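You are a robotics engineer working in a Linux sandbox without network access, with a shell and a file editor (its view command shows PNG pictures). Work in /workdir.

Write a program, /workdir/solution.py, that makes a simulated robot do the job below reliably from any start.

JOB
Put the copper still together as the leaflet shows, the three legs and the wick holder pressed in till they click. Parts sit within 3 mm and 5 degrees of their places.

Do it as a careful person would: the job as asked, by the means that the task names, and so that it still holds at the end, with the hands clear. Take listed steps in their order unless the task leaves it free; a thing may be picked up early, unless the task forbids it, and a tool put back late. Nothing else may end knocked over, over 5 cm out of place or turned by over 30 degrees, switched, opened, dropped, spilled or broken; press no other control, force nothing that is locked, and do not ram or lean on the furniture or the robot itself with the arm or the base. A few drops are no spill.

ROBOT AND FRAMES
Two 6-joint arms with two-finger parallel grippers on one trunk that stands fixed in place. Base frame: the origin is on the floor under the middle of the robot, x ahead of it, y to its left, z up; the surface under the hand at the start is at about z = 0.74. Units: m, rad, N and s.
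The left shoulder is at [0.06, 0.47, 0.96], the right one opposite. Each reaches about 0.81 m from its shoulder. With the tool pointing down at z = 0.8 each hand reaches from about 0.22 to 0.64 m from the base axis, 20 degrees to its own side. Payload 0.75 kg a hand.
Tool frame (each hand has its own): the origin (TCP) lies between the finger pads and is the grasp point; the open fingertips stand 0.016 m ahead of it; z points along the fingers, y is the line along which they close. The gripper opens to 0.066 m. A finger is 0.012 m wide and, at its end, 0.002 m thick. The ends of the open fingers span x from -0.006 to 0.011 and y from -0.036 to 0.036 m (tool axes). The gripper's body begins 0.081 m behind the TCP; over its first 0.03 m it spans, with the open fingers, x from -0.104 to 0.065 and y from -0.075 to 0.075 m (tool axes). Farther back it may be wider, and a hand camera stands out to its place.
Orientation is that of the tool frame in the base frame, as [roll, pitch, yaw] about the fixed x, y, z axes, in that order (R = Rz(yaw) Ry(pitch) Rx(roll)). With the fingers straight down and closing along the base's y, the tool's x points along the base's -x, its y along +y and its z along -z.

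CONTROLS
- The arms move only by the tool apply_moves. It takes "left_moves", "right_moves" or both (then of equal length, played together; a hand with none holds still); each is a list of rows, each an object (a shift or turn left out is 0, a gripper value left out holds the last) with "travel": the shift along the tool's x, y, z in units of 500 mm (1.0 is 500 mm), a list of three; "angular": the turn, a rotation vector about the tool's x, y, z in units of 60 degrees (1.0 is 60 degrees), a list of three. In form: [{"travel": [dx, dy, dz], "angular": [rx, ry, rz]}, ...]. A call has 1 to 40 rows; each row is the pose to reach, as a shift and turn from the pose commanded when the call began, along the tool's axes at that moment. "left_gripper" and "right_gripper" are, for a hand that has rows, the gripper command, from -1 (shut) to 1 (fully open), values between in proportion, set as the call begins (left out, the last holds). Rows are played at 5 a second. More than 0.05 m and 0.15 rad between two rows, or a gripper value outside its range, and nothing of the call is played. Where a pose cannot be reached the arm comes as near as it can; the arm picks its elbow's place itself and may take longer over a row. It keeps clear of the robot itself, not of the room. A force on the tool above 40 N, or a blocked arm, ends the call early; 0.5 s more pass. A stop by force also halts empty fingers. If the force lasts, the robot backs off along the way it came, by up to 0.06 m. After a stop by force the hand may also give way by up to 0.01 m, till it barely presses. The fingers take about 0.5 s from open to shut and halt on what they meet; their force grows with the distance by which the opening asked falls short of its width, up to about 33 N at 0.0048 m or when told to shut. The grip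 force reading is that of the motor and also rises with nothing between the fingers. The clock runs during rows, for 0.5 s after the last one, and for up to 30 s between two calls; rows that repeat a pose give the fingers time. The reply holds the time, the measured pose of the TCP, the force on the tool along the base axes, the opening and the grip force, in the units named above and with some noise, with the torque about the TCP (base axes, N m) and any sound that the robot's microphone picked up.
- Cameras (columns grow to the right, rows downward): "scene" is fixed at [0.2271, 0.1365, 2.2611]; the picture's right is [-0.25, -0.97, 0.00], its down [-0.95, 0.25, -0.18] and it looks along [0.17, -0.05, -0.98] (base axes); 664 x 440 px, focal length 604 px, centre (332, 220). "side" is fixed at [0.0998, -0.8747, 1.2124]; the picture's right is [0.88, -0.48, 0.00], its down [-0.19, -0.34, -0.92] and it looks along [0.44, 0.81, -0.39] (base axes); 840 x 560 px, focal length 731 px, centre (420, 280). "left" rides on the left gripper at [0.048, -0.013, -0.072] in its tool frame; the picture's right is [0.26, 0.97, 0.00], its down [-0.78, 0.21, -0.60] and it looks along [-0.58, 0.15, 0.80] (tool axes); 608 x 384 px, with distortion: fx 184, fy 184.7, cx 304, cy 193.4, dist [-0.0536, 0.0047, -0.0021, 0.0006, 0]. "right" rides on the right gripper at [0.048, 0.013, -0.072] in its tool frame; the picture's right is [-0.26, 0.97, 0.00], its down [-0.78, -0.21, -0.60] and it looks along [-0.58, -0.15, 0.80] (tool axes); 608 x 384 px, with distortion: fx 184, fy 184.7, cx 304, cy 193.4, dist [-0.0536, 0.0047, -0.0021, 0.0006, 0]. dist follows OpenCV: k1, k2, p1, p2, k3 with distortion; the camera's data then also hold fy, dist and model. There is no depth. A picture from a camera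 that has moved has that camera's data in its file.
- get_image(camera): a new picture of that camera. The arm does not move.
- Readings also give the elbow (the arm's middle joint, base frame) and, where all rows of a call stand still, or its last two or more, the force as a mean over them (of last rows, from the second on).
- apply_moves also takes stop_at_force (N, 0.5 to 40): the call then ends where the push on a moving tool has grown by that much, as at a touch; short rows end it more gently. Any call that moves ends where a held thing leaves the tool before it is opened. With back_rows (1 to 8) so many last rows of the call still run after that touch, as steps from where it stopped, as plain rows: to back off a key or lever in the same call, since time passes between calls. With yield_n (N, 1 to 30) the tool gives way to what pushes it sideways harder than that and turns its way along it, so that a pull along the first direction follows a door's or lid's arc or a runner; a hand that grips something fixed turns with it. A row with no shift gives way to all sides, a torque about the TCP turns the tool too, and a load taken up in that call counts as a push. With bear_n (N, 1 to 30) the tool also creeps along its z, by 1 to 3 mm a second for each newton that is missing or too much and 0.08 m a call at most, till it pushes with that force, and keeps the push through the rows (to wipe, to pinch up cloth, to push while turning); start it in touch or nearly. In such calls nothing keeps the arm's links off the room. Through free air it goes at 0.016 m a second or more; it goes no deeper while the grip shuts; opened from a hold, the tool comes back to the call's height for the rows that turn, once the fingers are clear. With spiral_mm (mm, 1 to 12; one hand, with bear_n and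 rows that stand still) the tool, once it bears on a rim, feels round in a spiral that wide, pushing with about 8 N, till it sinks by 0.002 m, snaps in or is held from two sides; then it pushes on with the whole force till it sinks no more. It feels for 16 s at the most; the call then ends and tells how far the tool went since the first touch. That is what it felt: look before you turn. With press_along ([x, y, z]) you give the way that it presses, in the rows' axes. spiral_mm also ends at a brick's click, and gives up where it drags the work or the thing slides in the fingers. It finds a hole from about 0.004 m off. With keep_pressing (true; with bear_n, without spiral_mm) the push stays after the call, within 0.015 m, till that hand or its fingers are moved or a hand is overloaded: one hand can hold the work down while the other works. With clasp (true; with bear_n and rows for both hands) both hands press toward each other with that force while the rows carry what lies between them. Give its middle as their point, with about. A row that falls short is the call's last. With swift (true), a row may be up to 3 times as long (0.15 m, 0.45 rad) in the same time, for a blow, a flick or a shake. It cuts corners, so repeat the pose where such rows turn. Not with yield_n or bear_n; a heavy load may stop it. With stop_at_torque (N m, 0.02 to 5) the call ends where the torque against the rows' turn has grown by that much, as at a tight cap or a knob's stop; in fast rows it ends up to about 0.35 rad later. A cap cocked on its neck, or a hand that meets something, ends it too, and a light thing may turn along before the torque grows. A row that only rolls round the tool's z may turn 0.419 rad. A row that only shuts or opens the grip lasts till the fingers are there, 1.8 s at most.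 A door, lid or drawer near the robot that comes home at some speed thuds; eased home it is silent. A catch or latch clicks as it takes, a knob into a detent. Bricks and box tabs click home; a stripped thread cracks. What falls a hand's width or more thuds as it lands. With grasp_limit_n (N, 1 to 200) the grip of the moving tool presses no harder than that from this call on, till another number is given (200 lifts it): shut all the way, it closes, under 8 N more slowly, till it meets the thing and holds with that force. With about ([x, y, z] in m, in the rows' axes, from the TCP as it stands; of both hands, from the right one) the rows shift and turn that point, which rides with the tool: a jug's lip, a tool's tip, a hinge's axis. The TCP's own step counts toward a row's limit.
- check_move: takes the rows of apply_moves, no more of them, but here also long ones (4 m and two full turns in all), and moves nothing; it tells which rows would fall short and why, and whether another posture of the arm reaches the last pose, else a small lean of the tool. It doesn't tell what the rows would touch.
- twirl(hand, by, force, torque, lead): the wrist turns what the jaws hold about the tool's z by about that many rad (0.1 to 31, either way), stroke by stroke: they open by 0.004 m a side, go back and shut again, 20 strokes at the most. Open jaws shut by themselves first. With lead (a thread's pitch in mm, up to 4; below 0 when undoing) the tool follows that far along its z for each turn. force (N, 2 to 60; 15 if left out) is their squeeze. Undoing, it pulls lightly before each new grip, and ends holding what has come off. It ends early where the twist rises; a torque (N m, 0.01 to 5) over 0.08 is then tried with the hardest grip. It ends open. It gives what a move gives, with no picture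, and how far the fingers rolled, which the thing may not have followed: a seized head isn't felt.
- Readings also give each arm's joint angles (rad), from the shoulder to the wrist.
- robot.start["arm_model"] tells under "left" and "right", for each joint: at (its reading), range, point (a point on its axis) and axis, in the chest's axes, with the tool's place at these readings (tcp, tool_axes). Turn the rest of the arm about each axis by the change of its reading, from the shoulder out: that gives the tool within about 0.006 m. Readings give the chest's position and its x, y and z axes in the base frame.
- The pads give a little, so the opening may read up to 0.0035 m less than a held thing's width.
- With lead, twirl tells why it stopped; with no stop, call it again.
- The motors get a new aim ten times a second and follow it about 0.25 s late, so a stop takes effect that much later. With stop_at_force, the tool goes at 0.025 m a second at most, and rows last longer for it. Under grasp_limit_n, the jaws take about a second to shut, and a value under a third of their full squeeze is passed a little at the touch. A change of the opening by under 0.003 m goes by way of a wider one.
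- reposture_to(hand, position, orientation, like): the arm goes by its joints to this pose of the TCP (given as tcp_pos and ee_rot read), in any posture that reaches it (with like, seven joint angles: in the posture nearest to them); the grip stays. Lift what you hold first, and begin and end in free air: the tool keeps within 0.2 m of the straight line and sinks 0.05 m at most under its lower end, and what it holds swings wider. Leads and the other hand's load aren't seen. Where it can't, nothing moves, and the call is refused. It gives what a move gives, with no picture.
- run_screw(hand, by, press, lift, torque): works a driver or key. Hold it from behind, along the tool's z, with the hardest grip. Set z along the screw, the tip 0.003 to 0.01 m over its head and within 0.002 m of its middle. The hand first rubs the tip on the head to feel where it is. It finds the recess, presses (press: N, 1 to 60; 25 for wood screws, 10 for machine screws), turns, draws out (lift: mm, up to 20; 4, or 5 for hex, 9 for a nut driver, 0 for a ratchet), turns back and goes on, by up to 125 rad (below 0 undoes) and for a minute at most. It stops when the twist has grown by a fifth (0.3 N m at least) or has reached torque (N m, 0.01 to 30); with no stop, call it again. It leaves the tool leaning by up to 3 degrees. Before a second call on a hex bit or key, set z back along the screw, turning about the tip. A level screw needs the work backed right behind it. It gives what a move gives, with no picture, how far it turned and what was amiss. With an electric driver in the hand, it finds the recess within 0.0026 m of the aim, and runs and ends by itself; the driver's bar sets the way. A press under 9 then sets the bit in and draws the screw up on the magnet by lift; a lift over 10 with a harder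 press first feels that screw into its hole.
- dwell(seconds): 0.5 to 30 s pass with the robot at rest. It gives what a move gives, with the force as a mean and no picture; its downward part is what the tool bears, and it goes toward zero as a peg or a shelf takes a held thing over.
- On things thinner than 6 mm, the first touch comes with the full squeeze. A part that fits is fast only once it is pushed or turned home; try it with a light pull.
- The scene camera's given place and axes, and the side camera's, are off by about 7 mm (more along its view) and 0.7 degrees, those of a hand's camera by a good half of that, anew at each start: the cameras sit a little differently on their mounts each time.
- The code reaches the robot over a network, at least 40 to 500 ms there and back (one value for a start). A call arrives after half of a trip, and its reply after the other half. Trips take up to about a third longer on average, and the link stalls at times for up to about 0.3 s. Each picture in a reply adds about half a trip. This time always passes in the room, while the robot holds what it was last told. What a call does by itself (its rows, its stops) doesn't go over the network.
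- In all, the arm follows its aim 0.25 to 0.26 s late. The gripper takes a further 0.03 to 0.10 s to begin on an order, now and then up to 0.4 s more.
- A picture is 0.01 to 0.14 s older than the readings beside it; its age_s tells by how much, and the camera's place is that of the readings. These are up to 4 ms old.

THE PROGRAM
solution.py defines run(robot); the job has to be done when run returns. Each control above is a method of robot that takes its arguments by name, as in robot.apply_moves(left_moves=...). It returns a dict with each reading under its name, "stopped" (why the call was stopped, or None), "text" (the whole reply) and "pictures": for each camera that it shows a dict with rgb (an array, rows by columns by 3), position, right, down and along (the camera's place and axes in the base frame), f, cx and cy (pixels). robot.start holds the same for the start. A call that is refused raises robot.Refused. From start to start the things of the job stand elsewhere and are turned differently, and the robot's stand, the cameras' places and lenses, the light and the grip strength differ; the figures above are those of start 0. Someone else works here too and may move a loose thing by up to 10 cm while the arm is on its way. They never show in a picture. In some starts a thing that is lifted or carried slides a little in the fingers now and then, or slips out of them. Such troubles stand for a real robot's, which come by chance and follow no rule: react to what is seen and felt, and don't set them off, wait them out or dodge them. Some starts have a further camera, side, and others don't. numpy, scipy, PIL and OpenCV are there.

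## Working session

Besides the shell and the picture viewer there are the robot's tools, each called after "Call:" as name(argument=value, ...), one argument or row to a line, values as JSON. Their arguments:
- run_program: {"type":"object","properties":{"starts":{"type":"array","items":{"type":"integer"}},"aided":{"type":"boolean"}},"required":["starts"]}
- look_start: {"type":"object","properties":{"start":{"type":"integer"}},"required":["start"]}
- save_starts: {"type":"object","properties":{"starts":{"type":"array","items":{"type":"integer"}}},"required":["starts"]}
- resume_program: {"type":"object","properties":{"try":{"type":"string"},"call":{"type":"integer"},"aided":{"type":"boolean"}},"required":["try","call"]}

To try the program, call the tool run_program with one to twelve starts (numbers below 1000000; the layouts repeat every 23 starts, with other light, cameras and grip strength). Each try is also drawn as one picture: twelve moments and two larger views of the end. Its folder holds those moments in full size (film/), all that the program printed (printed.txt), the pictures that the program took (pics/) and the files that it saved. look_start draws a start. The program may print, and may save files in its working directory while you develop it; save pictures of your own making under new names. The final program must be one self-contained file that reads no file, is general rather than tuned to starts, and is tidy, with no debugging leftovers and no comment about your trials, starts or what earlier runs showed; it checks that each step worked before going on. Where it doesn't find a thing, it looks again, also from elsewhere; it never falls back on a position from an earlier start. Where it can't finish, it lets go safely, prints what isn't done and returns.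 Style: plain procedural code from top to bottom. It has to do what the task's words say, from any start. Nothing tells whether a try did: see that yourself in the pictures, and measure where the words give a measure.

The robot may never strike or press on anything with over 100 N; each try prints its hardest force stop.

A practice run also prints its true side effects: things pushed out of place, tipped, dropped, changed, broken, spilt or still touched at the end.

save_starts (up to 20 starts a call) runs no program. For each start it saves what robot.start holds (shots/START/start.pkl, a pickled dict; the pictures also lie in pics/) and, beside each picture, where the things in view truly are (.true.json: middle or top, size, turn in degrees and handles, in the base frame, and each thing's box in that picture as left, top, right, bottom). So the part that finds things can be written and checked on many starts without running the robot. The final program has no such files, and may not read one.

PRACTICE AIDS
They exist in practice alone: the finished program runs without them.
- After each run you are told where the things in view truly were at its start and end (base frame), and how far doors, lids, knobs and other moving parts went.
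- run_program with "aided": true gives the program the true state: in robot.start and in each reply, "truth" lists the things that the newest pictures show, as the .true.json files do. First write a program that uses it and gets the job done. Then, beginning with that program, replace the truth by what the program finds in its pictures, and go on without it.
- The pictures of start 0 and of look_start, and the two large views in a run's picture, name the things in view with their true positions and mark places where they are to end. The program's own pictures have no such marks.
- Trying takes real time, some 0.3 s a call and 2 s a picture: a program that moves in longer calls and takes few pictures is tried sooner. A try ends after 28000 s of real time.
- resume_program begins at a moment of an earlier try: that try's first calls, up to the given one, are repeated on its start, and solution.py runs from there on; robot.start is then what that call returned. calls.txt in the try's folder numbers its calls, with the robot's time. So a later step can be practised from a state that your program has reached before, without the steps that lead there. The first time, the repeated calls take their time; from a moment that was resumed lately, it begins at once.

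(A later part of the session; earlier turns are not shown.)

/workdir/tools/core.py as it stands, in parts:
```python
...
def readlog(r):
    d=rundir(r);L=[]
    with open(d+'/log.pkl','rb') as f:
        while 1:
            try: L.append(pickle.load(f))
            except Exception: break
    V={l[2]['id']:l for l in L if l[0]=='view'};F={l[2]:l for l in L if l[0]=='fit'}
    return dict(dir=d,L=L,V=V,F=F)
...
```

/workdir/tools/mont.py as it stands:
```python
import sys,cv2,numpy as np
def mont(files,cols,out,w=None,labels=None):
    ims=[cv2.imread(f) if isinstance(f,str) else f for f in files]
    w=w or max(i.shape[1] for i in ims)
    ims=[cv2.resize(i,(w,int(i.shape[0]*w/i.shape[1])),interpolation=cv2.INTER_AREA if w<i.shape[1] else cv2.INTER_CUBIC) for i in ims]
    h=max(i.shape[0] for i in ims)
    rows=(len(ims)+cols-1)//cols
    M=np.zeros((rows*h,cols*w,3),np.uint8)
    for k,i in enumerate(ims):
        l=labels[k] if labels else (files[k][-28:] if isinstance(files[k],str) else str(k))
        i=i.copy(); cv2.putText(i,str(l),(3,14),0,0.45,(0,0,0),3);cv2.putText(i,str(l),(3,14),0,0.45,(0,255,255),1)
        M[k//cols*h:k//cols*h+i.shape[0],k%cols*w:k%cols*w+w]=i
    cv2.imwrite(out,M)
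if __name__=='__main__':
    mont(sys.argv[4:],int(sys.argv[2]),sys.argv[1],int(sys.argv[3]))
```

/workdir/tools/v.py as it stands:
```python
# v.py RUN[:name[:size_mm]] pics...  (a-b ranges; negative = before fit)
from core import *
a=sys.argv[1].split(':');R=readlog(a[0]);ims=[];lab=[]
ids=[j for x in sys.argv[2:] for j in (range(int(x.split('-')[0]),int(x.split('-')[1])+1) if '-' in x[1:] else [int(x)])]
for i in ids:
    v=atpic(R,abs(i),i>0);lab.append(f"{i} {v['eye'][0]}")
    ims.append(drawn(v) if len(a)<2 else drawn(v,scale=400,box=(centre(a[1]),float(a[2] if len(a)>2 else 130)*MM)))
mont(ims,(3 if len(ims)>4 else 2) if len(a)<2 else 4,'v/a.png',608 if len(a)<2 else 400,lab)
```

```bash
cd /workdir; cat src/a_geom.py src/c_model.py
```

```text
import cv2
import numpy as np
from scipy.linalg import block_diag
from scipy.ndimage import gaussian_filter
from scipy.sparse import csr_matrix
from scipy.sparse.csgraph import dijkstra
from scipy.spatial import ConvexHull, KDTree

MM, DEG = 0.001, np.pi / 180
TABLE = 0.74
EYE = np.eye(4)
X, Y, Z = np.eye(3)


# ---------------------------------------------------------------- poses

def unit(v):
    return v / (np.linalg.norm(v, axis=-1, keepdims=True) + 1e-12)


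def cross(a, b):
    return np.stack([a[..., 1] * b[..., 2] - a[..., 2] * b[..., 1], a[..., 2] * b[..., 0] - a[..., 0] * b[..., 2],
                     a[..., 0] * b[..., 1] - a[..., 1] * b[..., 0]], -1)


def rot(w):
    return cv2.Rodrigues(np.asarray(w, float))[0]


def rotvec(R):
    w = np.array([R[2, 1] - R[1, 2], R[0, 2] - R[2, 0], R[1, 0] - R[0, 1]]) / 2
    return w if R.trace() > 2.9999 else cv2.Rodrigues(np.ascontiguousarray(R))[0][:, 0]


def frame(p=(0, 0, 0), R=None):
    T = np.eye(4)
    T[:3, 3] = p
    if R is not None:
        T[:3, :3] = R
    return T


def inv(T):
    return frame(-T[:3, :3].T @ T[:3, 3], T[:3, :3].T)


def apply(T, P):
    if T.ndim == 2 or np.ndim(P) == 1:
        return np.asarray(P) @ T[..., :3, :3].swapaxes(-1, -2) + T[..., :3, 3]
    return P @ T[..., :3, :3].swapaxes(-1, -2) + T[..., None, :3, 3]


def turn_about(point, w):
    R = rot(w)
    return frame(point - R @ point, R)


def screw(twist):
    """The rigid motion of a twist (shift of the origin, turn)."""
    v, w = twist[:3], twist[3:]
    a = max(np.linalg.norm(w), 1e-4)
    wv = cross(w, v)
    return frame(v + (1 - np.cos(a)) / a ** 2 * wv + (a - np.sin(a)) / a ** 3 * cross(w, wv), rot(w))


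def twist_of(T):
    return np.r_[T[:3, 3], rotvec(T[:3, :3])]


def adjoint(T):
    """Takes twists from a frame's own axes and origin to those of its parent."""
    A = np.zeros((6, 6))
    A[:3, :3] = A[3:, 3:] = T[:3, :3]
    A[:3, 3:] = cross(T[:3, 3], T[:3, :3].T).T
    return A


def about(axis, a):
    """Frames turned by the angles a about the x, y or z axis (0, 1 or 2)."""
    T = np.zeros(np.shape(a) + (4, 4)) + EYE
    i, j = (axis + 1) % 3, (axis + 2) % 3
    T[..., i, i] = T[..., j, j] = np.cos(a)
    T[..., j, i], T[..., i, j] = np.sin(a), -np.sin(a)
    return T


def blend(A, B, u):
    """The pose a fraction u of the straight way from A to B."""
    return frame(A[:3, 3] + u * (B - A)[:3, 3], rot(u * rotvec(B[:3, :3] @ A[:3, :3].T)) @ A[:3, :3])


def angle(a, b):
    return np.arctan2(np.linalg.norm(cross(a, b), axis=-1), np.sum(a * b, axis=-1))


def swing(a, b):
    """The shortest turn that takes direction a to direction b."""
    axis = cross(a, b)
    if np.linalg.norm(axis) < 1e-9:
        axis = cross(a, X if abs(a[0]) < 0.9 else Y)
    return rot(unit(axis) * angle(a, b))


def heading(v):
    return np.arctan2(v[..., 1], v[..., 0])


def level(a):
    return np.stack([np.cos(a), np.sin(a), np.zeros_like(a, float)], -1)


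def wrap(a):
    return (a + np.pi) % (2 * np.pi) - np.pi


def at(x=0.0, y=0.0, z=0.0, yaw=0.0):
    """A frame from millimetres and degrees."""
    return frame(np.array([x, y, z]) * MM, rot(Z * np.radians(yaw)))


# ---------------------------------------------------------------- solids

COPPER, BRASS, GREEN, STEEL, WHITE, BROWN, WALNUT, PINE, PAPER, DARK, NOTHING = range(11)


def lathe(rows, place=EYE, plain=0):
    """A turned solid. Rows are (radius, height[, material from this crease on]) in mm, anticlockwise round its section.
    Within the radius plain, its creases and rims don't show."""
    P = np.array([row[:2] for row in rows], float) * MM
    stuff = []
    for row in rows:
        stuff.append(row[2] if len(row) > 2 else stuff[-1])
    stuff = np.array(stuff)
    step = np.roll(P, -1, 0) - P
    normal = unit(np.c_[step[:, 1], -step[:, 0]])
    crease = (np.sum(normal * np.roll(normal, 1, 0), 1) < 0.8) | np.array([len(row) > 2 for row in rows])
    middle = np.array([0, 0, (P[:, 1].min() + P[:, 1].max()) / 2])
    return dict(kind='lathe', P=P, step=step, normal=normal, stuff=stuff, place=place, drawn=True, hides=True,
                rim=P[:, 0] > plain * MM, crease=crease & (P[:, 0] > plain * MM), face=np.flatnonzero(2 * P[:, 0] + step[:, 0] > 0),
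                middle=apply(place, middle), radius=np.hypot(P[:, 0], P[:, 1] - middle[2]).max())


def tube(a, b, radius, stuff):
    a, b = np.array(a, float), np.array(b, float)
    length = np.linalg.norm(b - a)
    return lathe([(0, 0, stuff), (radius, 0), (radius, length), (0, length)], frame(a * MM, swing(Z, unit(b - a))), np.inf)


def hull(points, stuff, drawn=True, hides=True):
    """A convex solid from its corners in mm."""
    P = np.array(points, float) * MM
    H = ConvexHull(P)
    lines = []
    for i, corners in enumerate(H.simplices):
        for k, j in enumerate(H.neighbors[i]):
            if j > i and H.equations[i, :3] @ H.equations[j, :3] < 0.99999:
                lines.append([*P[np.delete(corners, k)], H.equations[i, :3], H.equations[j, :3]])
    middle = (P.min(0) + P.max(0)) / 2
    return dict(kind='hull', P=P, planes=np.unique(H.equations.round(7), axis=0), lines=np.array(lines), stuff=stuff,
                corners=P[H.simplices], place=EYE, drawn=drawn, hides=hides, middle=middle, radius=np.linalg.norm(P - middle, axis=1).max())


def block(xs, ys, zs, stuff, **more):
    return hull([(x, y, z) for x in xs for y in ys for z in zs], stuff, **more)


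def mark(points, normal=Z):
    """A line drawn on a flat face, such as the mouth of a hole."""
    P = np.array(points, float) * MM
    lines = np.array([[a, b, normal, normal] for a, b in zip(P, P[1:])])
    return dict(kind='mark', P=P, lines=lines, place=EYE, drawn=True, hides=False, middle=P.mean(0),
                radius=np.linalg.norm(P - P.mean(0), axis=1).max())


def mouth(x, y, z, radius):
    solid = lathe([(radius, z, DARK), (radius + 0.01, z), (radius, z + 0.01)], at(x, y), np.inf)
    solid.update(hides=False, crease=np.array([True, False, False]), face=np.array([], int))
    return solid


def pierce(solid, origin, rays):
    """Distance along each ray to the solid, and the material there (solid's own frame)."""
    if solid['kind'] == 'hull':
        planes = solid['planes']
        rate = rays @ planes[:, :3].T + 1e-12
        t = -(planes[:, :3] @ origin + planes[:, 3]) / rate
        near = np.where(rate < 0, t, -np.inf).max(1)
        far = np.where(rate > 0, t, np.inf).min(1)
        return np.where((near < far) & (near > 0), near, np.inf), np.full(len(rays), solid['stuff'])
    k = solid['face']
    P, step, (nr, nz) = solid['P'][k], solid['step'][k], solid['normal'][k].T
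    c = nr * P[:, 0] + nz * (P[:, 1] - origin[2])
    flat, dot, dz = rays[:, :1] ** 2 + rays[:, 1:2] ** 2, rays[:, :2] @ origin[:2, None], rays[:, 2:]
    home = origin[:2] @ origin[:2]
    A = nr ** 2 * flat - (nz * dz) ** 2 + 1e-14
    B = nr ** 2 * dot + nz * c * dz
    root = B ** 2 - A * (nr ** 2 * home - c ** 2)
    t = (-B - np.sign(nr) * np.sqrt(np.maximum(root, 0))) / A
    r = np.sqrt(np.maximum(home + t * (2 * dot + t * flat), 0)) - P[:, 0]
    z = origin[2] + t * dz - P[:, 1]
    along = (r * step[:, 0] + z * step[:, 1]) / np.sum(step ** 2, 1)
    t = np.where((root > -1e-12) & (t > 0) & (np.abs(along - 0.5) <= 0.5) & (np.abs(r * nr + z * nz) < 1e-5), t, np.inf)
    return t.min(1), solid['stuff'][k][t.argmin(1)]


def distance(solid, P):
    """How far points lie outside a solid (solid's own frame); below zero inside it."""
    if solid['kind'] == 'hull':
        return np.max(P @ solid['planes'][:, :3].T + solid['planes'][:, 3], 1)
    k = solid['face']
    off = np.c_[np.hypot(P[:, 0], P[:, 1]), P[:, 2]][:, None] - solid['P'][k]
    step = solid['step'][k]
    along = np.clip(np.sum(off * step, 2) / np.sum(step ** 2, 1), 0, 1)
    gap = np.sqrt(np.min(np.sum((off - along[..., None] * step) ** 2, 2), 1))
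    u = off[..., 1] / (step[:, 1] + 1e-12)
    within = np.sum((u >= 0) & (u < 1) & (off[..., 0] < u * step[:, 0]), 1) % 2 == 1
    return np.where(within, -gap, gap)


def skin(solids, spacing):
    """Points spread over the surface of some solids."""
    points = []
    for solid in solids:
        if solid['kind'] == 'hull':
            points.append(solid['P'])
            for a, b, c in solid['corners']:
                u = np.linspace(0, 1, 2 + int(max(np.linalg.norm(b - a), np.linalg.norm(c - a)) / spacing))[:, None]
                v = np.linspace(0, 1, 2 + int(np.linalg.norm(c - b) / spacing))[:, None, None]
                points.append((a + u * (b - a + v * (c - b))).reshape(-1, 3))
        elif solid['hides']:
            k, u = spread(np.round(np.linalg.norm(solid['step'], axis=1) / spacing).astype(int))
            rings = np.vstack([solid['P'], solid['P'][k] + u[:, None] * solid['step'][k]])
            k, u = spread(np.ceil(2 * np.pi * rings[:, 0] / spacing + 0.1).astype(int))
            points.append(apply(solid['place'], level(2 * np.pi * u) * rings[k, :1] + Z * rings[k, 1:]))
    points = np.vstack(points)
    return points[np.unique(np.round(points / spacing * 1.1) @ [1, 1e3, 1e6], return_index=True)[1]]


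def cast(bodies, origin, rays):
    """For each ray: distance, material and index of the first body that it meets. A body is (solids, pose)."""
    depth, stuff, which = np.full(len(rays), np.inf), np.full(len(rays), NOTHING), np.full(len(rays), -1)
    for i, (solids, T) in enumerate(bodies):
        o, d = (origin - T[:3, 3]) @ T[:3, :3], rays @ T[:3, :3]
        for solid in solids:
            if not solid['hides']:
                continue
            to = solid['middle'] - o
            gap = to @ to - solid['radius'] ** 2
            near = np.flatnonzero(d @ to > np.sqrt(gap)) if gap > 0 else np.arange(len(d))
            if len(near):
                S = solid['place']
                t, s = pierce(solid, (o - S[:3, 3]) @ S[:3, :3], d[near] @ S[:3, :3])
                first = t < depth[near]
                depth[near[first]], stuff[near[first]], which[near[first]] = t[first], s[first], i
    return depth, stuff, which


def spread(counts):
    """For runs of the given lengths: the run of each sample and its fraction along that run."""
    run = np.repeat(np.arange(len(counts)), counts)
    return run, (np.arange(len(run)) - (np.cumsum(counts) - counts)[run] + 0.5) / counts[run]


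def outline(solid, eye, spacing):
    """Points on the creases and outlines that face an eye (solid's own frame), their tangents and which are outlines."""
    if solid['kind'] != 'lathe':
        a, b, n1, n2 = solid['lines'].transpose(1, 0, 2)
        f1, f2 = np.sum(n1 * (eye - a), 1) > 0, np.sum(n2 * (eye - a), 1) > 0
        sharp = (np.sum(n1 * n2, 1) < 0.8) | (solid['kind'] == 'mark')
        keep = (f1 != f2) | (f1 & sharp)
        a, b, rim = a[keep], b[keep], (f1 != f2)[keep]
        run, u = spread(np.round(np.linalg.norm(b - a, axis=1) / spacing).astype(int))
        return a[run] + u[:, None] * (b - a)[run], unit(b - a)[run], rim[run]
    P, step, (nr, nz) = solid['P'], solid['step'], solid['normal'].T
    out, toward = np.hypot(eye[0], eye[1]) + 1e-9, heading(eye)
    lean = nz * (eye[2] - P[:, 1]) - nr * P[:, 0]
    k, u = spread(np.where(P[:, 0] > 0, np.maximum(8, np.round(2 * np.pi * P[:, 0] / spacing)), 0).astype(int))
    phi = 2 * np.pi * u
    f1, f2 = (nr[j] * out * np.cos(phi) + lean[j] > 0 for j in (k, k - 1))
    convex = (np.roll(nr, 1) * nz - np.roll(nz, 1) * nr)[k] > 0
    rim = (f1 != f2) & convex & solid['rim'][k]
    keep = rim | (solid['crease'][k] & ((f1 & f2) | (len(solid['face']) == 0)))
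    k, phi, rim = k[keep], phi[keep] + toward, rim[keep]
    c, s = np.cos(phi), np.sin(phi)
    points, tangents = [np.c_[P[k, 0] * c, P[k, 0] * s, P[k, 1]]], [np.c_[-s, c, 0 * c]]
    sides = np.array([j for j in solid['face'] if nr[j] > 0.05 and abs(lean[j]) < nr[j] * out], int)
    j, u = spread(np.round(np.linalg.norm(step[sides], axis=1) / spacing + 0.1).astype(int))
    j = sides[j]
    for sign in (1, -1):
        phi = toward + sign * np.arccos(-lean[j] / (nr[j] * out))
        c, s, (r, z) = np.cos(phi), np.sin(phi), (P[j] + u[:, None] * step[j]).T
        points.append(np.c_[r * c, r * s, z])
        tangents.append(unit(np.c_[step[j, 0] * c, step[j, 0] * s, step[j, 1]]))
    return np.vstack(points), np.vstack(tangents), np.r_[rim, np.ones(2 * len(j), bool)]


# ---------------------------------------------------------------- the arm's geometry

HANDS = ('left', 'right')
SHOULDER = {'left': frame((0.06, 0.47, 0.96)), 'right': frame((0.06, -0.47, 0.96))}
UPPER_ARM, FOREARM, WRIST_TO_TCP = np.array([0.0595, 0, 0.3]), 0.3, 0.1998
LOWEST, HIGHEST = np.array([-2.9, -1.6, 0.42, -2.9, 0.13, -2.9]), np.array([2.9, 1.205, 2.9, 2.9, 2.12, 2.9])


def links(q):
    """Frames of the upper arm, forearm and tool, seen from the shoulder."""
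    upper = about(2, q[..., 0]) @ about(1, q[..., 1])
    fore = upper @ frame(UPPER_ARM) @ about(1, q[..., 2])
    wrist = fore @ frame(Z * FOREARM) @ about(2, q[..., 3]) @ about(1, q[..., 4]) @ about(2, q[..., 5])
    return upper, fore, wrist @ frame(Z * WRIST_TO_TCP)


def joints_for(T):
    """Joint angles for tool poses seen from the shoulder, elbow up; not a number where out of reach."""
    wrist = T[..., :3, 3] - WRIST_TO_TCP * T[..., :3, 2]
    out, up, upper = np.hypot(wrist[..., 0], wrist[..., 1]), wrist[..., 2], np.linalg.norm(UPPER_ARM)
    crook = np.arctan2(UPPER_ARM[0], UPPER_ARM[2])
    cosine = (out ** 2 + up ** 2 - upper ** 2 - FOREARM ** 2) / (2 * upper * FOREARM)
    bend = np.arccos(np.where(np.abs(cosine) < 1, cosine, np.nan))
    lift = np.arctan2(out, up) - np.arctan2(FOREARM * np.sin(bend), upper + FOREARM * np.cos(bend))
    M = about(1, -lift - bend) @ about(2, -heading(wrist)) @ T
    return np.stack([heading(wrist), lift - crook, bend + crook, np.arctan2(M[..., 1, 2], M[..., 0, 2]),
                     np.arccos(np.clip(M[..., 2, 2], -1, 1)), np.arctan2(M[..., 2, 1], -M[..., 2, 0])], -1)


def joint_twists(q):
    """The twist that each joint gives the tool, as columns, in the shoulder's frame."""
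    upper, fore, tool = links(q)
    wrist = apply(fore, Z * FOREARM)
    axes = np.array([Z, upper[:3, 1], upper[:3, 1], fore[:3, 2], (fore @ about(2, q[3]))[:3, 1], tool[:3, 2]])
    return np.c_[cross(np.array([0 * Z, 0 * Z, fore[:3, 3], wrist, wrist, wrist]), axes), axes].T


# ---------------------------------------------------------------- what is believed
# Every thing, camera and arm has a pose in its parent's frame and six entries in one shared covariance.
# An arm is a chain: root, joints (with their offsets), flange, and the hand itself, whose pose is a passing error.

POSE, PARENT, SLOT = {}, {}, {}
COV = np.zeros((6 * 38, 6 * 38))
JOINTS, OPENING = {}, {}


def enter(name, T, shifts, turns, parent=None):
    """Takes a thing into the model afresh, this uncertain (mm, degrees) along and about its own axes."""
    k = SLOT.setdefault(name, slice(6 * len(SLOT), 6 * len(SLOT) + 6))
    POSE[name], PARENT[name] = T, parent
    COV[k, :] = COV[:, k] = 0
    doubt(name, shifts, turns)


def doubt(name, shifts, turns, pivot=None):
    """Makes a pose less certain, along and about the axes of some pivot in its frame or else of its middle."""
    spreads = adjoint(frame(MIDDLE.get(name, 0)) if pivot is None else pivot) * np.r_[np.ones(3) * shifts * MM, np.ones(3) * turns * DEG]
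    spreads[5] *= name not in ROUND
    COV[SLOT[name], SLOT[name]] += spreads @ spreads.T


def forget(name):
    POSE.pop(name, None)
    PARENT.pop(name, None)


def loosen(hand, way):
    """A hand's passing error fades, and a new one comes, as its joints go that far (rad)."""
    keep, k = np.exp(-way / 0.5), SLOT[hand]
    POSE[hand] = screw(keep * twist_of(POSE[hand]))
    COV[k, :] *= keep
    COV[:, k] *= keep
    doubt(hand, 0.4 * np.sqrt(1.02 - keep ** 2), 0.09 * np.sqrt(1.05 - keep ** 2))


def world(name, joints=None):
    if name is None:
        return EYE
    T = POSE[name]
    if T.ndim == 1:
        T = links((joints or JOINTS)[name.split()[0]] + T)[2]
    return world(PARENT[name], joints) @ T


def centre(name):
    return apply(world(name), MIDDLE[name])


def basis(name, joints=None):
    """How the errors of the model move a thing: a twist in the world for each of them."""
    if name is None:
        return np.zeros((6, len(COV)))
    B = basis(PARENT[name], joints)
    if POSE[name].ndim == 1:
        B[:, SLOT[name]] = adjoint(world(PARENT[name])) @ joint_twists((joints or JOINTS)[name.split()[0]] + POSE[name])
    else:
        B[:, SLOT[name]] = adjoint(world(name, joints))
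    return B


def correct(x):
    for name, T in POSE.items():
        POSE[name] = T + x[SLOT[name]] if T.ndim == 1 else T @ screw(x[SLOT[name]])


def hand_over(name, parent):
    """Lets a thing ride with another parent from now on."""
    T, F = world(name), np.eye(len(COV))
    F[SLOT[name]] = adjoint(inv(T)) @ (basis(name) - basis(parent))
    COV[:] = F @ COV @ F.T
    POSE[name], PARENT[name] = inv(world(parent)) @ T, parent


def rides_with(name, parent):
    return name is not None and (name == parent or rides_with(PARENT[name], parent))


def held(hand):
    return next((name for name in PARTS if PARENT.get(name) == hand), None)


def tool_at(hand, q):
    return POSE[hand + ' root'] @ links(q + POSE[hand + ' joints'])[2] @ POSE[hand + ' flange'] @ POSE[hand]


def reach(hand, T):
    """The joint readings that truly put the tool at these poses."""
    return joints_for(inv(POSE[hand + ' root']) @ T @ inv(POSE[hand + ' flange'] @ POSE[hand])) - POSE[hand + ' joints']


def allowed(q, beyond=0.0):
    """Whether postures keep within the joints' ranges, or that little beyond, with the wrist ahead of the shoulder."""
    ahead = UPPER_ARM[0] * np.cos(q[..., 1]) + UPPER_ARM[2] * np.sin(q[..., 1]) + FOREARM * np.sin(q[..., 1] + q[..., 2])
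    return np.all((q > LOWEST - beyond) & (q < HIGHEST + beyond), -1) & (ahead > 0.07)


def other(hand):
    return HANDS[hand == 'left']


def things():
    return [name for name in POSE if name in SOLIDS]


def arm_bodies(hand, joints, opening):
    tool, (upper, fore, _) = world(hand, joints), POSE[hand + ' root'] @ np.array(links(joints[hand]))
    return {hand + ' finger': (FINGERS[1], tool @ frame(Y * opening / 2)), hand + ' thumb': (FINGERS[-1], tool @ frame(-Y * opening / 2)),
            hand + ' gripper': (GRIPPER, tool), hand + ' forearm': (LIMB, fore),
            hand + ' upper arm': (LIMB, upper @ frame(R=swing(Z, unit(UPPER_ARM))))}


def scenery(view):
    """All known bodies as they stood when a picture was taken."""
    bodies = {name: (SOLIDS[name], world(name, view['joints'])) for name in things()}
    for hand in HANDS:
        bodies.update(arm_bodies(hand, view['joints'], view['opening'][hand]))
    return bodies
```

```bash
cd /workdir; cat src/d_fit.py src/e_find.py
```

```text
# ---------------------------------------------------------------- pictures

def camera_pose(picture):
    u, _, vt = np.linalg.svd(np.array([picture['right'], picture['down'], picture['along']], float).T)
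    return frame(picture['position'], u @ vt)


def colour_bins(rgb):
    """The cell of each colour in a grid of two hues and brightness."""
    r, g, b = np.moveaxis(np.log(np.float32(rgb) + 12), -1, 0)
    cells = np.arcsinh(2.4 * (r - g)) / 0.12 + 8.5, np.arcsinh(2.1 * (g - b)) / 0.15 + 5.5, g / 0.3 - 7.8
    return np.ravel_multi_index([c.astype(np.int16) for c in cells], COLOUR_GRID, mode='clip').astype(np.int16)


def colour_shares(bins, blur, weights=None):
    counts = np.bincount(bins.ravel(), weights, np.prod(COLOUR_GRID)).reshape(COLOUR_GRID)
    return gaussian_filter(counts / (counts.sum() + 1e-9), blur).ravel()


COLOUR_GRID, FAINT = (28, 22, 12), 20
SHADES = np.array([colour_shares(colour_bins([list(bytes.fromhex(c)) for c in SWATCHES[stuff].split()]), 1) for stuff in SWATCHES])


def make_view(camera, picture):
    return dict(eye=camera + ' eye', joints=dict(JOINTS), opening=dict(OPENING), rgb=np.asarray(picture['rgb'], np.uint8),
                f=np.array([picture['f'], picture.get('fy', picture['f'])]), c=np.array([picture['cx'], picture['cy']]) - 0.5,
                dist=np.array(picture.get('dist', np.zeros(5)), float), size=np.array(np.shape(picture['rgb'])[1::-1]))


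def posed(view):
    """The view with its tones, and its camera where the model now has it."""
    if 'tones' not in view:
        mix = np.array([[1 / 3, 1 / 3, 1 / 3], [1.3, -1.3, 0], [0, 0.8, -0.8]])
        view['tones'] = cv2.GaussianBlur(cv2.transform(view['rgb'].astype(np.float32), mix), (0, 0), 0.6)
    return dict(view, T=world(view['eye'], view['joints']))


def project(view, P):
    P = apply(inv(view['T']), P)
    depth = np.maximum(P[..., 2], 1e-3)
    x, y = P[..., 0] / depth, P[..., 1] / depth
    k1, k2, p1, p2, k3 = view['dist']
    r = np.minimum(x * x + y * y, 9)
    grow = 1 + r * (k1 + r * (k2 + r * k3))
    return np.stack([x * grow + 2 * p1 * x * y + p2 * (r + 2 * x * x),
                     y * grow + p1 * (r + 2 * y * y) + 2 * p2 * x * y], -1) * view['f'] + view['c']


def inside(view, uv, margin=3):
    return np.all((uv > margin) & (uv < view['size'] - 1 - margin), axis=-1)


def sample(image, uv):
    uv, how = uv.astype(np.float32), cv2.INTER_LINEAR if image.ndim == 3 else cv2.INTER_NEAREST
    return cv2.remap(image, uv[..., 0], uv[..., 1], how, borderMode=cv2.BORDER_REPLICATE)


def edges_of(body, eye, spacing):
    """A body's creases and outlines as seen from an eye: points, and the way across the edge at each."""
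    solids, T = body
    points, tangents = [np.zeros((0, 3))], [np.zeros((0, 3))]
    for solid in solids:
        if solid['drawn']:
            S = T @ solid['place']
            p, t, _ = outline(solid, apply(inv(S), eye), spacing * max(np.linalg.norm(apply(T, solid['middle']) - eye), 0.06))
            points.append(apply(S, p))
            tangents.append(t @ S[:3, :3].T)
    P = np.vstack(points)
    side = cross(unit(P - eye), np.vstack(tangents))
    keep = np.linalg.norm(side, axis=1) > 0.25
    return P[keep], unit(side[keep])


def unhidden(bodies, eye, P, side, owner, pixel):
    """Which edge points an eye really sees, with pixels that wide (rad)."""
    ray, far = unit(P - eye), np.linalg.norm(P - eye, axis=1)
    rays = unit(np.vstack([ray - 0.8 * pixel * side, ray + 0.8 * pixel * side]))
    depth, _, which = (a.reshape(2, -1) for a in cast(bodies, eye, rays))
    slack = 0.3 * MM + far * pixel
    return (depth.max(0) > far - slack) & np.any(which == owner, 0) & ~np.any((which != owner) & (depth < far - 3 * slack), 0)


def edges_in(view, bodies, names, spacing):
    """The edges of the named bodies that a view should show: points, pixels, normals in the picture and owners."""
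    eye, pixel, order = view['T'][:3, 3], 1 / view['f'][0], list(bodies)
    found = [edges_of(bodies[name], eye, spacing * pixel) for name in names]
    owner = np.repeat([order.index(name) for name in names], [len(P) for P, _ in found])
    P, side = (np.vstack(a) for a in zip(*found))
    uv = project(view, P)
    keep = np.flatnonzero(inside(view, uv) & (unit(P - eye) @ view['T'][:3, 2] > 0.3))
    keep = keep[unhidden(bodies.values(), eye, P[keep], side[keep], owner[keep], pixel)]
    P, uv = P[keep], uv[keep]
    along = unit(project(view, P + 1e-4 * cross(side[keep], unit(P - eye))) - uv)
    return P, uv, along[:, ::-1] * [-1, 1], np.array(order)[owner[keep]]


def edge_peaks(view, uv, normal, width):
    """Across each edge sample, the places and strengths of the picture's edges."""
    step = 0.5 if width < 7 else 1.0
    offsets = np.arange(-width - 2 * step, width + 2.1 * step, step)
    normal = normal[:, None]
    line = uv[:, None] + offsets[:, None] * normal
    before, on, after = (sample(view['tones'], line + k * normal[..., ::-1] * [-1, 1]) for k in (-1.2, 0, 1.2))
    mean = (before + on + after) / 3
    across = np.sum((mean[:, 2:] - mean[:, :-2]) ** 2, -1) / (2 * step) ** 2
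    skew = np.sum((after - before)[:, 1:-1] ** 2, -1) / 2.4 ** 2
    g = np.sqrt(across)
    a, b, c = g[:, :-2], g[:, 1:-1], g[:, 2:]
    strength = np.where((b > a) & (b >= c), (across / (across + 6 * skew + FAINT))[:, 1:-1], 0)
    place = offsets[2:-2] + step * np.clip((c - a) / (2 * (2 * b - a - c) + 1e-6), -0.5, 0.5)
    best = np.argsort(-strength, 1)[:, :5]
    return np.take_along_axis(place, best, 1), np.take_along_axis(strength, best, 1)


def in_sight(view, bodies, name):
    """Whether a body may be in a view, and large enough there to be of use."""
    if name not in SOLIDS:
        return view['eye'].split()[0] == name.split()[0]
    to = apply(bodies[name][1], MIDDLE[name]) - view['T'][:3, 3]
    far = np.linalg.norm(to)
    half = np.arctan(np.linalg.norm(view['size'] / view['f']) / 2) + 0.1
    return SIZE[name] / far * view['f'][0] > 5 and angle(to, view['T'][:3, 2]) < half + np.arcsin(min(1, SIZE[name] / far))


def fit(views, names, widths=(6, 3), x=None):
    """Finds the errors of the model that lay the named bodies' edges on the edges in the pictures. Changes nothing."""
    x = np.zeros(len(COV)) if x is None else x
    kept, result = dict(POSE), dict(x=0 * x, score=-np.inf, count={}, match={}, pairs=[])
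    for width in widths:
        correct(x)
        pairs, rows, twists, peaks = [], [], [], []
        for view in map(posed, views):
            bodies = scenery(view)
            seen = [name for name in names if in_sight(view, bodies, name)]
            if not seen:
                continue
            P, uv, normal, owner = edges_in(view, bodies, seen, 2.5 if width < 7 else 4)
            if len(P) == 0:
                continue
            slope = np.stack([np.sum((project(view, P + 1e-5 * e) - uv) * normal, 1) for e in np.eye(3)], 1) * 1e5
            place, strength = edge_peaks(view, uv, normal, width)
            eye = basis(view['eye'], view['joints'])
            for name in np.unique(owner):
                k = owner == name
                pairs.append((str(name), view['eye'], int(k.sum())))
                rows.append(np.c_[slope[k], cross(P[k], slope[k])])
                twists.append(basis(name if name in SOLIDS else name.split()[0], view['joints']) - eye)
                peaks.append((place[k], strength[k]))
        POSE.update(kept)
        if not pairs:
            return result
        counts = np.array([count for _, _, count in pairs])
        first, pair = np.cumsum(counts) - counts, np.repeat(np.arange(len(pairs)), counts)
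        G, B = np.vstack(rows), np.vstack(twists)
        place, strength = (np.vstack(a) for a in zip(*peaks))
        S, before = B @ COV @ B.T, B @ x
        place = place + np.sum(G * before.reshape(-1, 6)[pair], 1)[:, None]
        # Neighbouring samples err together, so each body counts as only so many of them.
        worth = (1 / (4 + counts / 30))[pair]
        y = before
        for sigma in np.geomspace(width / 2.2, max(0.55, width / 6), 8):
            like = strength * np.exp(-0.5 * ((place - np.sum(G * y.reshape(-1, 6)[pair], 1)[:, None]) / sigma) ** 2)
            share = like / (like.sum(1, keepdims=True) + 0.15) * (worth / sigma ** 2)[:, None]
            H = block_diag(*np.add.reduceat(G[:, :, None] * (G * share.sum(1)[:, None])[:, None], first))
            g = np.add.reduceat(G * np.sum(share * place, 1)[:, None], first).ravel()
            pull = np.linalg.solve(np.eye(len(S)) + H @ S, g)
            y = y + 1.3 * (S @ pull - y)
        x = COV @ B.T @ pull
    hit = np.max(strength * np.exp(-0.5 * ((place - np.sum(G * (S @ pull).reshape(-1, 6)[pair], 1)[:, None]) / 0.8) ** 2), 1)
    owner = np.array([name for name, _, _ in pairs])[pair]
    return dict(x=x, B=B, S=S, H=H, g=g, pairs=pairs, hits=np.add.reduceat(hit, first) / counts,
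                count={str(name): int(np.sum(owner == name)) for name in np.unique(owner)},
                match={str(name): float(hit[owner == name].mean()) for name in np.unique(owner)},
                score=float(np.sum(worth * np.log((hit + 0.15) / 0.35)) - pull @ S @ pull / 2))


def best_fit(views, names, tries, widths):
    """The best of several fits, begun at errors drawn from the model's own uncertainty."""
    values, vectors = np.linalg.eigh(COV)
    draws = np.random.default_rng(0).normal(size=(tries, len(COV))) * np.sqrt(np.maximum(values, 0)) @ vectors.T
    draws[0] = 0
    return max((fit(views, names, widths, x) for x in draws), key=lambda result: result['score'])


def accept(result, least=0.25):
    """Takes a fit into the model, leaving out the bodies whose edges were not found."""
    if result['pairs']:
        use = np.repeat([hit > least and count > 7 for hit, (_, _, count) in zip(result['hits'], result['pairs'])], 6)
        H, gain = result['H'] * use, COV @ result['B'].T
        solve = np.linalg.inv(np.eye(len(H)) + H @ result['S'])
        correct(gain @ solve @ (result['g'] * use))
        COV[:] -= gain @ solve @ H @ gain.T
        COV[:] = (COV + COV.T) / 2
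    return result


# ---------------------------------------------------------------- searching pictures for a thing
# A picture is unrolled round the plumb line through its camera. A thing then looks the same all along a row,
# so one template for each row and attitude scores every place on the table.

BENCH = np.stack(np.meshgrid(np.arange(0.22, 0.86, 0.0035), np.arange(-0.68, 0.68, 0.0035)), -1).reshape(-1, 2)
DIRECTIONS, EDGE_POINTS, COLOUR_POINTS = 8, 48, 16
TEMPLATES = {}


def tinted(view):
    """Like posed, and with how each colour speaks for each material rather than for the bench."""
    shown = posed(view)
    if 'bins' not in view:
        bins, eye = colour_bins(cv2.GaussianBlur(view['rgb'], (0, 0), 0.6)), shown['T'][:3, 3]
        P = np.insert(BENCH[::13], 2, TABLE, 1)
        uv, rays = project(shown, P), unit(P - eye)
        ahead = rays @ shown['T'][:3, 2]
        free = np.isinf(cast([body for name, body in scenery(view).items() if name not in SOLIDS or name == 'leaflet'], eye, rays)[0])
        area = (free & inside(shown, uv) & (ahead > 0.35)) * np.abs(rays[:, 2] / np.maximum(ahead, 0.35)) ** 3
        odds = np.zeros((NOTHING + 1, SHADES.shape[1]), np.float32)
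        odds[:len(SHADES)] = np.clip(np.log((SHADES + 3e-5) / (colour_shares(sample(bins, uv[None]), 0.8, area) + 1e-4)) / 3, -0.7, 1)
        # Print is told by its many dark marks, so each colour has a second cell for where the picture is that busy.
        light = np.log(view['tones'][..., 0] + 12)
        busy = cv2.blur(np.float32(cv2.morphologyEx(light, cv2.MORPH_BLACKHAT, np.ones((7, 7))) > 0.15), (17, 17)) > 0.12
        view['bins'], view['odds'] = bins + np.int16(busy * odds.shape[1]), np.tile(odds, 2)
        view['odds'][PAPER] = np.r_[odds[PAPER] / 2 - 0.7, odds[PAPER] / 2 + 0.7]
    return posed(view)


def unroll(view):
    """A view's evidence for edges of each direction and for each material, by angle from the plumb line and bearing.
    Arms, leaflet and known parts are left out."""
    view = tinted(view)
    eye, step = view['T'][:3, 3], 1 / view['f'][0]
    widest = min(1.2, np.arctan((np.linalg.norm(BENCH - eye[:2], axis=1).max() + 0.1) / (eye[2] - TABLE)))
    rows, columns = 4 * int(widest / step / 4), 4 * int(np.pi / 2 * 0.75 * np.sin(widest) / step)
    down, bearing = np.arange(-2, rows + 4, 4)[:, None, None] * step, np.arange(-2.5, columns + 4, 4) * 2 * np.pi / columns
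    rays = np.sin(down) * level(bearing) - np.cos(down) * Z
    bodies = [body for name, body in scenery(view).items() if name not in FLOORS]
    hidden = np.isfinite(cast(bodies, eye, rays.reshape(-1, 3))[0]).reshape(rays.shape[:2]) | (rays @ view['T'][:3, 2] < 0.35)
    grid = cv2.resize(np.dstack([project(view, eye + rays), hidden]).astype(np.float32), None, fx=4, fy=4)[4:-4, 4:-4]
    shown = inside(view, grid[..., :2]) & (grid[..., 2] == 0)
    tones = sample(view['tones'], grid)
    a = cv2.Sobel(tones, -1, 0, 1, scale=1 / 8)
    b = cv2.Sobel(tones, -1, 1, 0) * np.float32(step * columns / 16 / np.pi / np.sin((np.arange(rows) + 0.5) * step))[:, None, None]
    aa, ab, bb = (np.einsum('ijk,ijk->ij', u, v) for u, v in ((a, a), (a, b), (b, b)))
    edges = []
    for turn in np.arange(DIRECTIONS) * np.pi / DIRECTIONS:
        c, s = np.float32([np.cos(turn), np.sin(turn)])
        across = c * c * aa + 2 * c * s * ab + s * s * bb
        edges.append(cv2.dilate(across / (across + 6 * (aa + bb - across) + 25), np.ones((3, 3))))
    clutter = 0.3 + 0.6 * cv2.blur(sum(edges) / DIRECTIONS, (15, 15))
    bins, maps = sample(view['bins'], grid), np.zeros((2, DIRECTIONS + NOTHING + 1, rows + 1, columns), np.int8)
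    for k in range(DIRECTIONS + len(SHADES)):
        layer = 60 * (np.log((edges[k] + 0.12) / clutter) if k < DIRECTIONS else view['odds'][k - DIRECTIONS][bins]) * shown
        maps[0, k, :-1], maps[1, k, :-1] = np.tile(layer[:, ::2], 2), np.tile(layer[:, 1::2], 2)
    return dict(eye=eye, step=step, columns=columns, shown=shown, maps=np.lib.stride_tricks.sliding_window_view(maps, columns // 2, 3))


def lying(name, yaw, tilt, spin=0.0):
    """A thing's pose with its middle at the origin: spun about its own axis, tilted, and turned about the upright."""
    return about(2, yaw) @ about(0, tilt) @ about(2, spin) @ frame(-MIDDLE[name])


def template(name, yaw, tilt, spin, down, far):
    """Edge points and coloured points about a thing's middle, as seen from that angle off the plumb line along +x."""
    key = (name, *np.round([yaw, tilt, spin, down, far], 2))
    if key not in TEMPLATES:
        body = SOLIDS[name], lying(name, yaw, tilt, spin)
        eye = far * (np.cos(down) * Z - np.sin(down) * X)
        P, side = edges_of(body, eye, SIZE[name] / 14 / far)
        keep = np.flatnonzero(unhidden([body], eye, P, side, 0, 1.2 * MM / far))
        length = len(keep) * SIZE[name] / 14
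        keep = keep[np.linspace(0, len(keep) - 1, EDGE_POINTS).astype(int)]
        k = np.arange(120) + 0.5
        spots = SIZE[name] * np.sqrt(k / 120)[:, None] * level(k * 2.4) @ swing(Z, unit(eye)).T
        depth, stuff, _ = cast([body], eye, unit(spots - eye))
        hit = np.flatnonzero(np.isfinite(depth))
        hit = hit[np.linspace(0, 0.9 * (len(hit) - 1), COLOUR_POINTS).astype(int)]
        TEMPLATES[key] = np.vstack([P[keep], eye + unit(spots - eye)[hit] * depth[hit, None]]), side[keep], stuff[hit], length
    return TEMPLATES[key]


def add_scores(scores, name, sheet, tilt, spin, places):
    """Adds one view's evidence for a thing with its middle at each place, for each of its turns about the upright."""
    step, columns, turns, to = sheet['step'], sheet['columns'], len(scores), places - sheet['eye']
    row = np.round(np.arctan2(np.hypot(to[:, 0], to[:, 1]), -to[:, 2]) / (2 * step)).astype(int)
    column = np.round(heading(to) / (4 * np.pi) * columns).astype(int) % (columns // 2)
    last = len(sheet['shown'])
    seen = np.flatnonzero((2 * row < last) & sheet['shown'][np.minimum(2 * row, last - 1), 2 * column])
    if len(seen) == 0:
        return
    rows, index = np.unique(row[seen], return_inverse=True)
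    down = rows * 2 * step
    far = -np.mean(to[seen, 2]) / np.cos(down)
    sights, sight = np.unique(np.c_[np.round(down / 0.17) * 0.17, 2 ** np.round(np.log2(far))], axis=0, return_inverse=True)
    middles = (far[:, None] * (np.sin(down)[:, None] * X - np.cos(down)[:, None] * Z))[:, None]
    ahead = np.round(heading(to[seen]) / (2 * np.pi) * turns).astype(int)
    for turn in range(turns):
        yaw = 2 * np.pi * turn / turns
        near = round(yaw / np.pi * 6) * np.pi / 6
        P, side, stuff, length = (np.array(a)[sight] for a in zip(*[template(name, near, tilt, spin, *s) for s in sights]))
        R = rot(Z * (yaw - near))
        P, side = unit(P @ R.T + middles), side @ R.T
        round_way = level(heading(P[:, :EDGE_POINTS]) + np.pi / 2)
        across = np.arctan2(np.sum(side * round_way, 2), np.sum(side * cross(P[:, :EDGE_POINTS], round_way), 2))
        layer = np.c_[np.round(across / np.pi * DIRECTIONS).astype(int) % DIRECTIONS, DIRECTIONS + stuff]
        shift = np.round(heading(P) / (2 * np.pi) * columns).astype(int) % columns
        found = sheet['maps'][shift % 2, layer, np.minimum(np.arccos(-P[..., 2]) / step, last).astype(int), shift // 2]
        total = found[:, :EDGE_POINTS].sum(1, np.int16) + found[:, EDGE_POINTS:].sum(1, np.int16) * (EDGE_POINTS // COLOUR_POINTS)
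        count = length / far / step / 2.5
        scores[(turn + ahead) % turns, seen] += total[index, column[seen]] * (count / (4 + count / 30) / 60 / EDGE_POINTS)[index]


def ground(xy):
    """The height of the table, or of the tray or base that lies there."""
    height = np.full(np.shape(xy)[:-1], TABLE)
    for name in FLOORS:
        if name in POSE:
            corner, T = SOLIDS[name][0]['P'].max(0), world(name)
            height[np.all(np.abs((xy - T[:2, 3]) @ T[:2, :2]) < corner[:2], -1)] = TABLE + corner[2]
    return height


def rest_height(name, tilt, spin=0.0):
    """How high a thing's middle is when it rests on a flat face with that tilt."""
    return -apply(lying(name, 0, tilt, spin), SKIN[name])[:, 2].min()


def other_rests(name):
    """The tilts at which a part can lie: on those sides of its section's hull that are under its centre."""
    if name not in ROUND:
        return {'bracket': [np.pi - 0.28], 'pipe': [np.pi / 2, -np.pi / 2]}.get(name, [])
    section = np.vstack([solid['P'] for solid in SOLIDS[name]])
    section = np.vstack([section, section * [-1, 1]])
    section = section[ConvexHull(section).vertices]
    sides = np.roll(section, -1, 0) - section
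    along = np.sum(([0, SKIN[name][:, 2].mean()] - section) * unit(sides), 1)
    under = (along > 0) & (along < np.linalg.norm(sides, axis=1)) & (np.linalg.norm(sides, axis=1) > 6 * MM)
    return [tilt for tilt in heading(sides[under]) % (2 * np.pi) if 0.5 < tilt < 3.2]


def proposals(name, sheets, tilt, spots, count, spin=0.0, lift=0.0):
    """The likeliest poses of a thing with that tilt, among some spots on the bench or that high above them."""
    floor = np.full(len(spots), TABLE) if name not in PARTS else ground(spots) + lift
    places = np.c_[spots, floor + (rest_height(name, tilt, spin) if name in PARTS else MIDDLE[name][2])]
    swept = SIZE[name] * (np.sin(tilt) if name in ROUND else 1)
    turns = max(1, int(2 * np.pi * swept / (0.008 if name in PARTS else 0.011)))
    scores = np.zeros((turns, len(places)), np.float32)
    for sheet in sheets:
        add_scores(scores, name, sheet, tilt, spin, places)
    if name == 'leaflet':
        scores[:turns // 2] = -np.inf  # it faces the robot
    best, found = scores.max(0), []
    for _ in range(count):
        k = best.argmax()
        yaw = 2 * np.pi * scores[:, k].argmax() / turns
        found.append((float(best[k]), frame(places[k]) @ lying(name, yaw, tilt, spin)))
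        best[np.linalg.norm(spots - spots[k], axis=1) < 0.02] = -np.inf
    return found


def colour_evidence(views, name):
    """How far the colours in the views speak for a thing at its pose in the model."""
    total = 0.0
    for view in map(tinted, views):
        bodies, eye = scenery(view), view['T'][:3, 3]
        if in_sight(view, bodies, name):
            P = apply(bodies[name][1], SKIN[name][::max(1, len(SKIN[name]) // 80)] * 0.9 + MIDDLE[name] * 0.1)
            uv, rays = project(view, P), unit(P - eye)
            depth, stuff, _ = cast([bodies.pop(name)], eye, rays)
            beyond, behind, _ = cast(bodies.values(), eye, rays)
            seen = (depth < beyond) & inside(view, uv) & (rays @ view['T'][:3, 2] > 0.3)
            odds = view['odds'][:, sample(view['bins'], uv[None])[0]]
            gain = np.choose(stuff, odds) - np.maximum(np.choose(behind, odds), 0)
            count = 3 * seen.mean() * SIZE[name] / np.linalg.norm(P[0] - eye) * view['f'][0]
            total += gain[seen].sum() / max(1, seen.sum()) * count / (4 + count / 30)
    return total


def try_pose(name, T, views):
    """Fits a thing to the views from a guess. Gives the evidence for it, the share of its edges found and its pose."""
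    enter(name, T, *((4, 8) if name in PARTS else ((5, 5, 0.2), (0.05, 0.05, 2))))
    result = fit(views, [name], (7, 4, 3))
    POSE[name] = T = T @ screw(result['x'][SLOT[name]])
    evidence = result['score'] + colour_evidence(views, name)
    taken = any(np.linalg.norm(centre(part) - centre(name)) < 0.012 for part in things() if part in ROUND and part != name)
    forget(name)
    return evidence - 1000 * (taken and name in ROUND), result['match'].get(name, 0), T


def vacant(name, spots):
    """The spots where a thing could be without cutting into a known one."""
    if name.endswith('tray'):
        spots = spots[spots[:, 1] * (1 if name.startswith('left') else -1) > 0]
    for known in things() if name != 'leaflet' else ():
        P = apply(inv(world(known)), np.c_[spots, ground(spots) + 0.012])
        if name not in PARTS:
            if known not in PARTS:
                low, high = SKIN[known].min(0), SKIN[known].max(0)
                spots = spots[np.maximum(low - P, P - high)[:, :2].max(1) > (0.04 if name == 'base' else 0.09)]
        elif known in ROUND:
            girth = 0.02 if known in LEGS else 0.6 * (SIZE[known] + min(SIZE[name], 0.03))
            spots = spots[np.linalg.norm(P - MIDDLE[known], axis=1) > girth]
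        elif known == 'leaflet':
            spots = spots[(np.abs(P[:, 0]) > 0.22) | (P[:, 1] < 0)]
        elif known == 'base':
            spots = spots[distance(square(80, 48, 7.9, (0, 174), BRASS), P) > 0.012]
    return spots


def search(name, views, sheets, spots, thorough=False):
    """Looks for a thing among some spots, upright and in every way it can lean or lie. Gives trials of try_pose."""
    forget(name)
    spots, guesses = vacant(name, spots), []
    if len(spots):
        found = proposals(name, sheets, 0, spots, 4 if name in PARTS else 7)
        near = np.any([np.linalg.norm(spots - apply(T, MIDDLE[name])[:2], axis=1) < 0.02 for _, T in found], 0)
        tilts = [0.28] * (name in ROUND) + other_rests(name)
        for tilt in tilts:
            found += proposals(name, sheets, tilt, spots if thorough else spots[near], 3)
        found.sort(key=lambda proposal: -proposal[0])
        if thorough and name in ROUND:
            near = np.linalg.norm(spots - apply(found[0][1], MIDDLE[name])[:2], axis=1) < 0.02
            for tilt in np.arange(0.6, np.pi, 0.3):
                if np.abs(tilt - np.array(tilts)).min() > 0.15:
                    found += proposals(name, sheets, tilt, spots[near], 1)
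            found.sort(key=lambda proposal: -proposal[0])
        for score, T in found:
            rivals = sum(np.linalg.norm(apply(T, MIDDLE[name]) - apply(G, MIDDLE[name])) < 0.025 for G in guesses)
            likely = score > (0.3 if thorough else 0.55) * found[0][0] or len(guesses) < 2
            if likely and len(guesses) < (14 if thorough else 7) and (rivals < (5 if thorough else 2) or T[2, 2] > 0.999):
                guesses.append(T)
    return [try_pose(name, T, views) for T in guesses]


def search_askew(name, views, sheets):
    """Like search, for a part that may have fallen anyhow and be propped up on others."""
    tilts, spins = np.arange(0, 1.6 if name == 'ring' else 3.2, 0.26), np.arange(8 if name in ('bracket', 'pipe') else 1) * 45 * DEG
    found = [(*proposals(name, sheets, tilt, BENCH, 1, spin, lift)[0], tilt, spin) for tilt in tilts for spin in spins for lift in (0.005, 0.035)]
    finer = []
    for _, T, tilt, spin in sorted(found, key=lambda proposal: -proposal[0])[:10]:
        near = BENCH[np.linalg.norm(BENCH - apply(T, MIDDLE[name])[:2], axis=1) < 0.035]
        finer += [proposals(name, sheets, tilt, near, 1, spin, lift)[0] for lift in np.arange(0, 0.075, 0.008)]
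    return [try_pose(name, T, views) for _, T in sorted(finer, key=lambda proposal: -proposal[0])[:12]]


def ranked(trials):
    return sorted([*trials, (-np.inf, 0, None)], key=lambda trial: -trial[0])


def recognise(name, views, sheets, spots, guesses=(), thorough=False, enough=20):
    """Takes a thing into the model if the views show it, trying some guesses first. Gives the trials, best first."""
    trials = ranked(try_pose(name, T, views) for T in guesses)
    if trials[0][0] < 25 or trials[0][1] < 0.45:
        trials = ranked(trials + search(name, views, sheets, spots, thorough))
    if thorough:
        turns = [EYE] + [turn_about(Z * SKIN[name][:, 2].mean(), np.pi * Y)] * (name in ROUND)
        turns += [at(yaw=yaw) for yaw in range(15, 120, 15) if name == 'ring']
        trials = ranked(try_pose(name, T @ turn, views) for _, match, T in trials[:3] if match for turn in turns)
    evidence, match, T = trials[0]
    trace('recognise', name, round(max(evidence, -99)), round(match, 2))
    if evidence > enough and match > 0.33:
        enter(name, T, *((2, 3) if name in PARTS else ((3, 3, 0.2), (0.05, 0.05, 1))))
        accept(fit(views, [name], (3,)))
    return trials
```

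```bash
cd /workdir; awk '/STEP wick/{f=1} /STEP first/{f=0} f' runs/027_start128/trace.txt | cut -c1-140 | head -32; cd tools; export OPENBLAS_NUM_THREADS=1; python3 - <<'E'
from core import *
R=readlog('027_start128');last={}
for i in sorted(R['V'])[:62]:
    for t in R['V'][i][4] or []:
        if t['name'] in ('herb column','wick holder'):
            k=(tuple(t['centre']),t['tilt'])
            if last.get(t['name'])!=k: print(i,R['V'][i][1],t['name'],k);last[t['name']]=k
E
cd ..; python3 tools/v.py 027_start128 33-41
```

```text
[78 p34 202s] STEP wick holder
[78 p34 202s] plan wick holder left -15.52 False
[82 p35 238s] pick wick holder 0.59 [33.2 -2.7 37.1  2.4 16.1  7.2]
[84 p36 241s] pick wick holder 0.58 [16.3  2.1 18.4 -5.4 -3.9 -0.2]
[86 p37 243s] pick wick holder 0.57 [ 6.  -0.1  4.   2.7  3.  -9.4]
[88 p38 244s] pick wick holder 0.55 [ 2.5  0.2  0.9  3.2  7.1 -4.1]
[90 p39 246s] pick wick holder 0.59 [  8.2  -1.9   6.1   6.5   7.5 -12.2]
[91 p39 247s] shut 0.0 25.7
[93 p39 251s] STEP wick holder
[93 p39 251s] plan wick holder left -inf False
[93 p39 251s] plan column left -5.2 [  0.    0.  100.   37.1   4.8  74. ]
[97 p40 264s] wider column 0.07 0.11 2.56
[97 p40 264s] pick column 0.07 [ 1.7  0.5 54.2 -7.  14.5  0.3]
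[97 p40 264s] review column 2
[99 p41 268s] wider column 0.08 0.09 0.34
[101 p42 272s] wider column 0.06 0.19 4.56
[104 p43 282s] examine column 13.7 [565.5 356.1 794.1] 1
[110 p46 295s] recognise column 63 0.61
[110 p46 295s] review wick holder 3
[112 p47 303s] wider wick holder 0.05 0.07 0.52
[114 p48 307s] wider wick holder 0.09 0.09 1.34
[116 p49 314s] examine wick holder 2.75 [698.5 281.7 741. ] 1
[122 p52 329s] recognise wick holder 26 0.45
[122 p52 329s] STEP wick holder
[122 p52 329s] plan wick holder left -inf False
[122 p52 329s] plan first leg left -8.9 [  0.    0.  100.   37.1   4.8  74. ]
[126 p53 348s] pick first leg 0.74 [ 4.5 -0.5 48.  -6.1 -7.5  2.7]
[128 p54 351s] pick first leg 0.74 [ 5.2 -2.5 27.2  6.9  9.6  0.1]
[130 p55 353s] pick first leg 0.77 [ 1.  -1.1  0.5 13.4  1.5 -4.3]
[132 p55 355s] shut 14.7 32.9
[134 p56 358s] lifted 14.7 0.73 [-0.5  0.2 -0.  13.1 22.9 -2.3]
[142 p59 369s] down [ 1.5  0.6  1.1  0.8 -8.8 -0. ] [-2.2 24.8  0.4 -3.3  3.8  2.5] [1.7, 0.0, 7.2]
1 3 herb column ((0.554, 0.279, 0.771), 0)
1 3 wick holder ((0.719, 0.292, 0.754), 0)
40 97 herb column ((0.563, 0.339, 0.771), 0)
40 97 wick holder ((0.7, 0.282, 0.752), 90)
41 99 herb column ((0.565, 0.355, 0.771), 0)
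```

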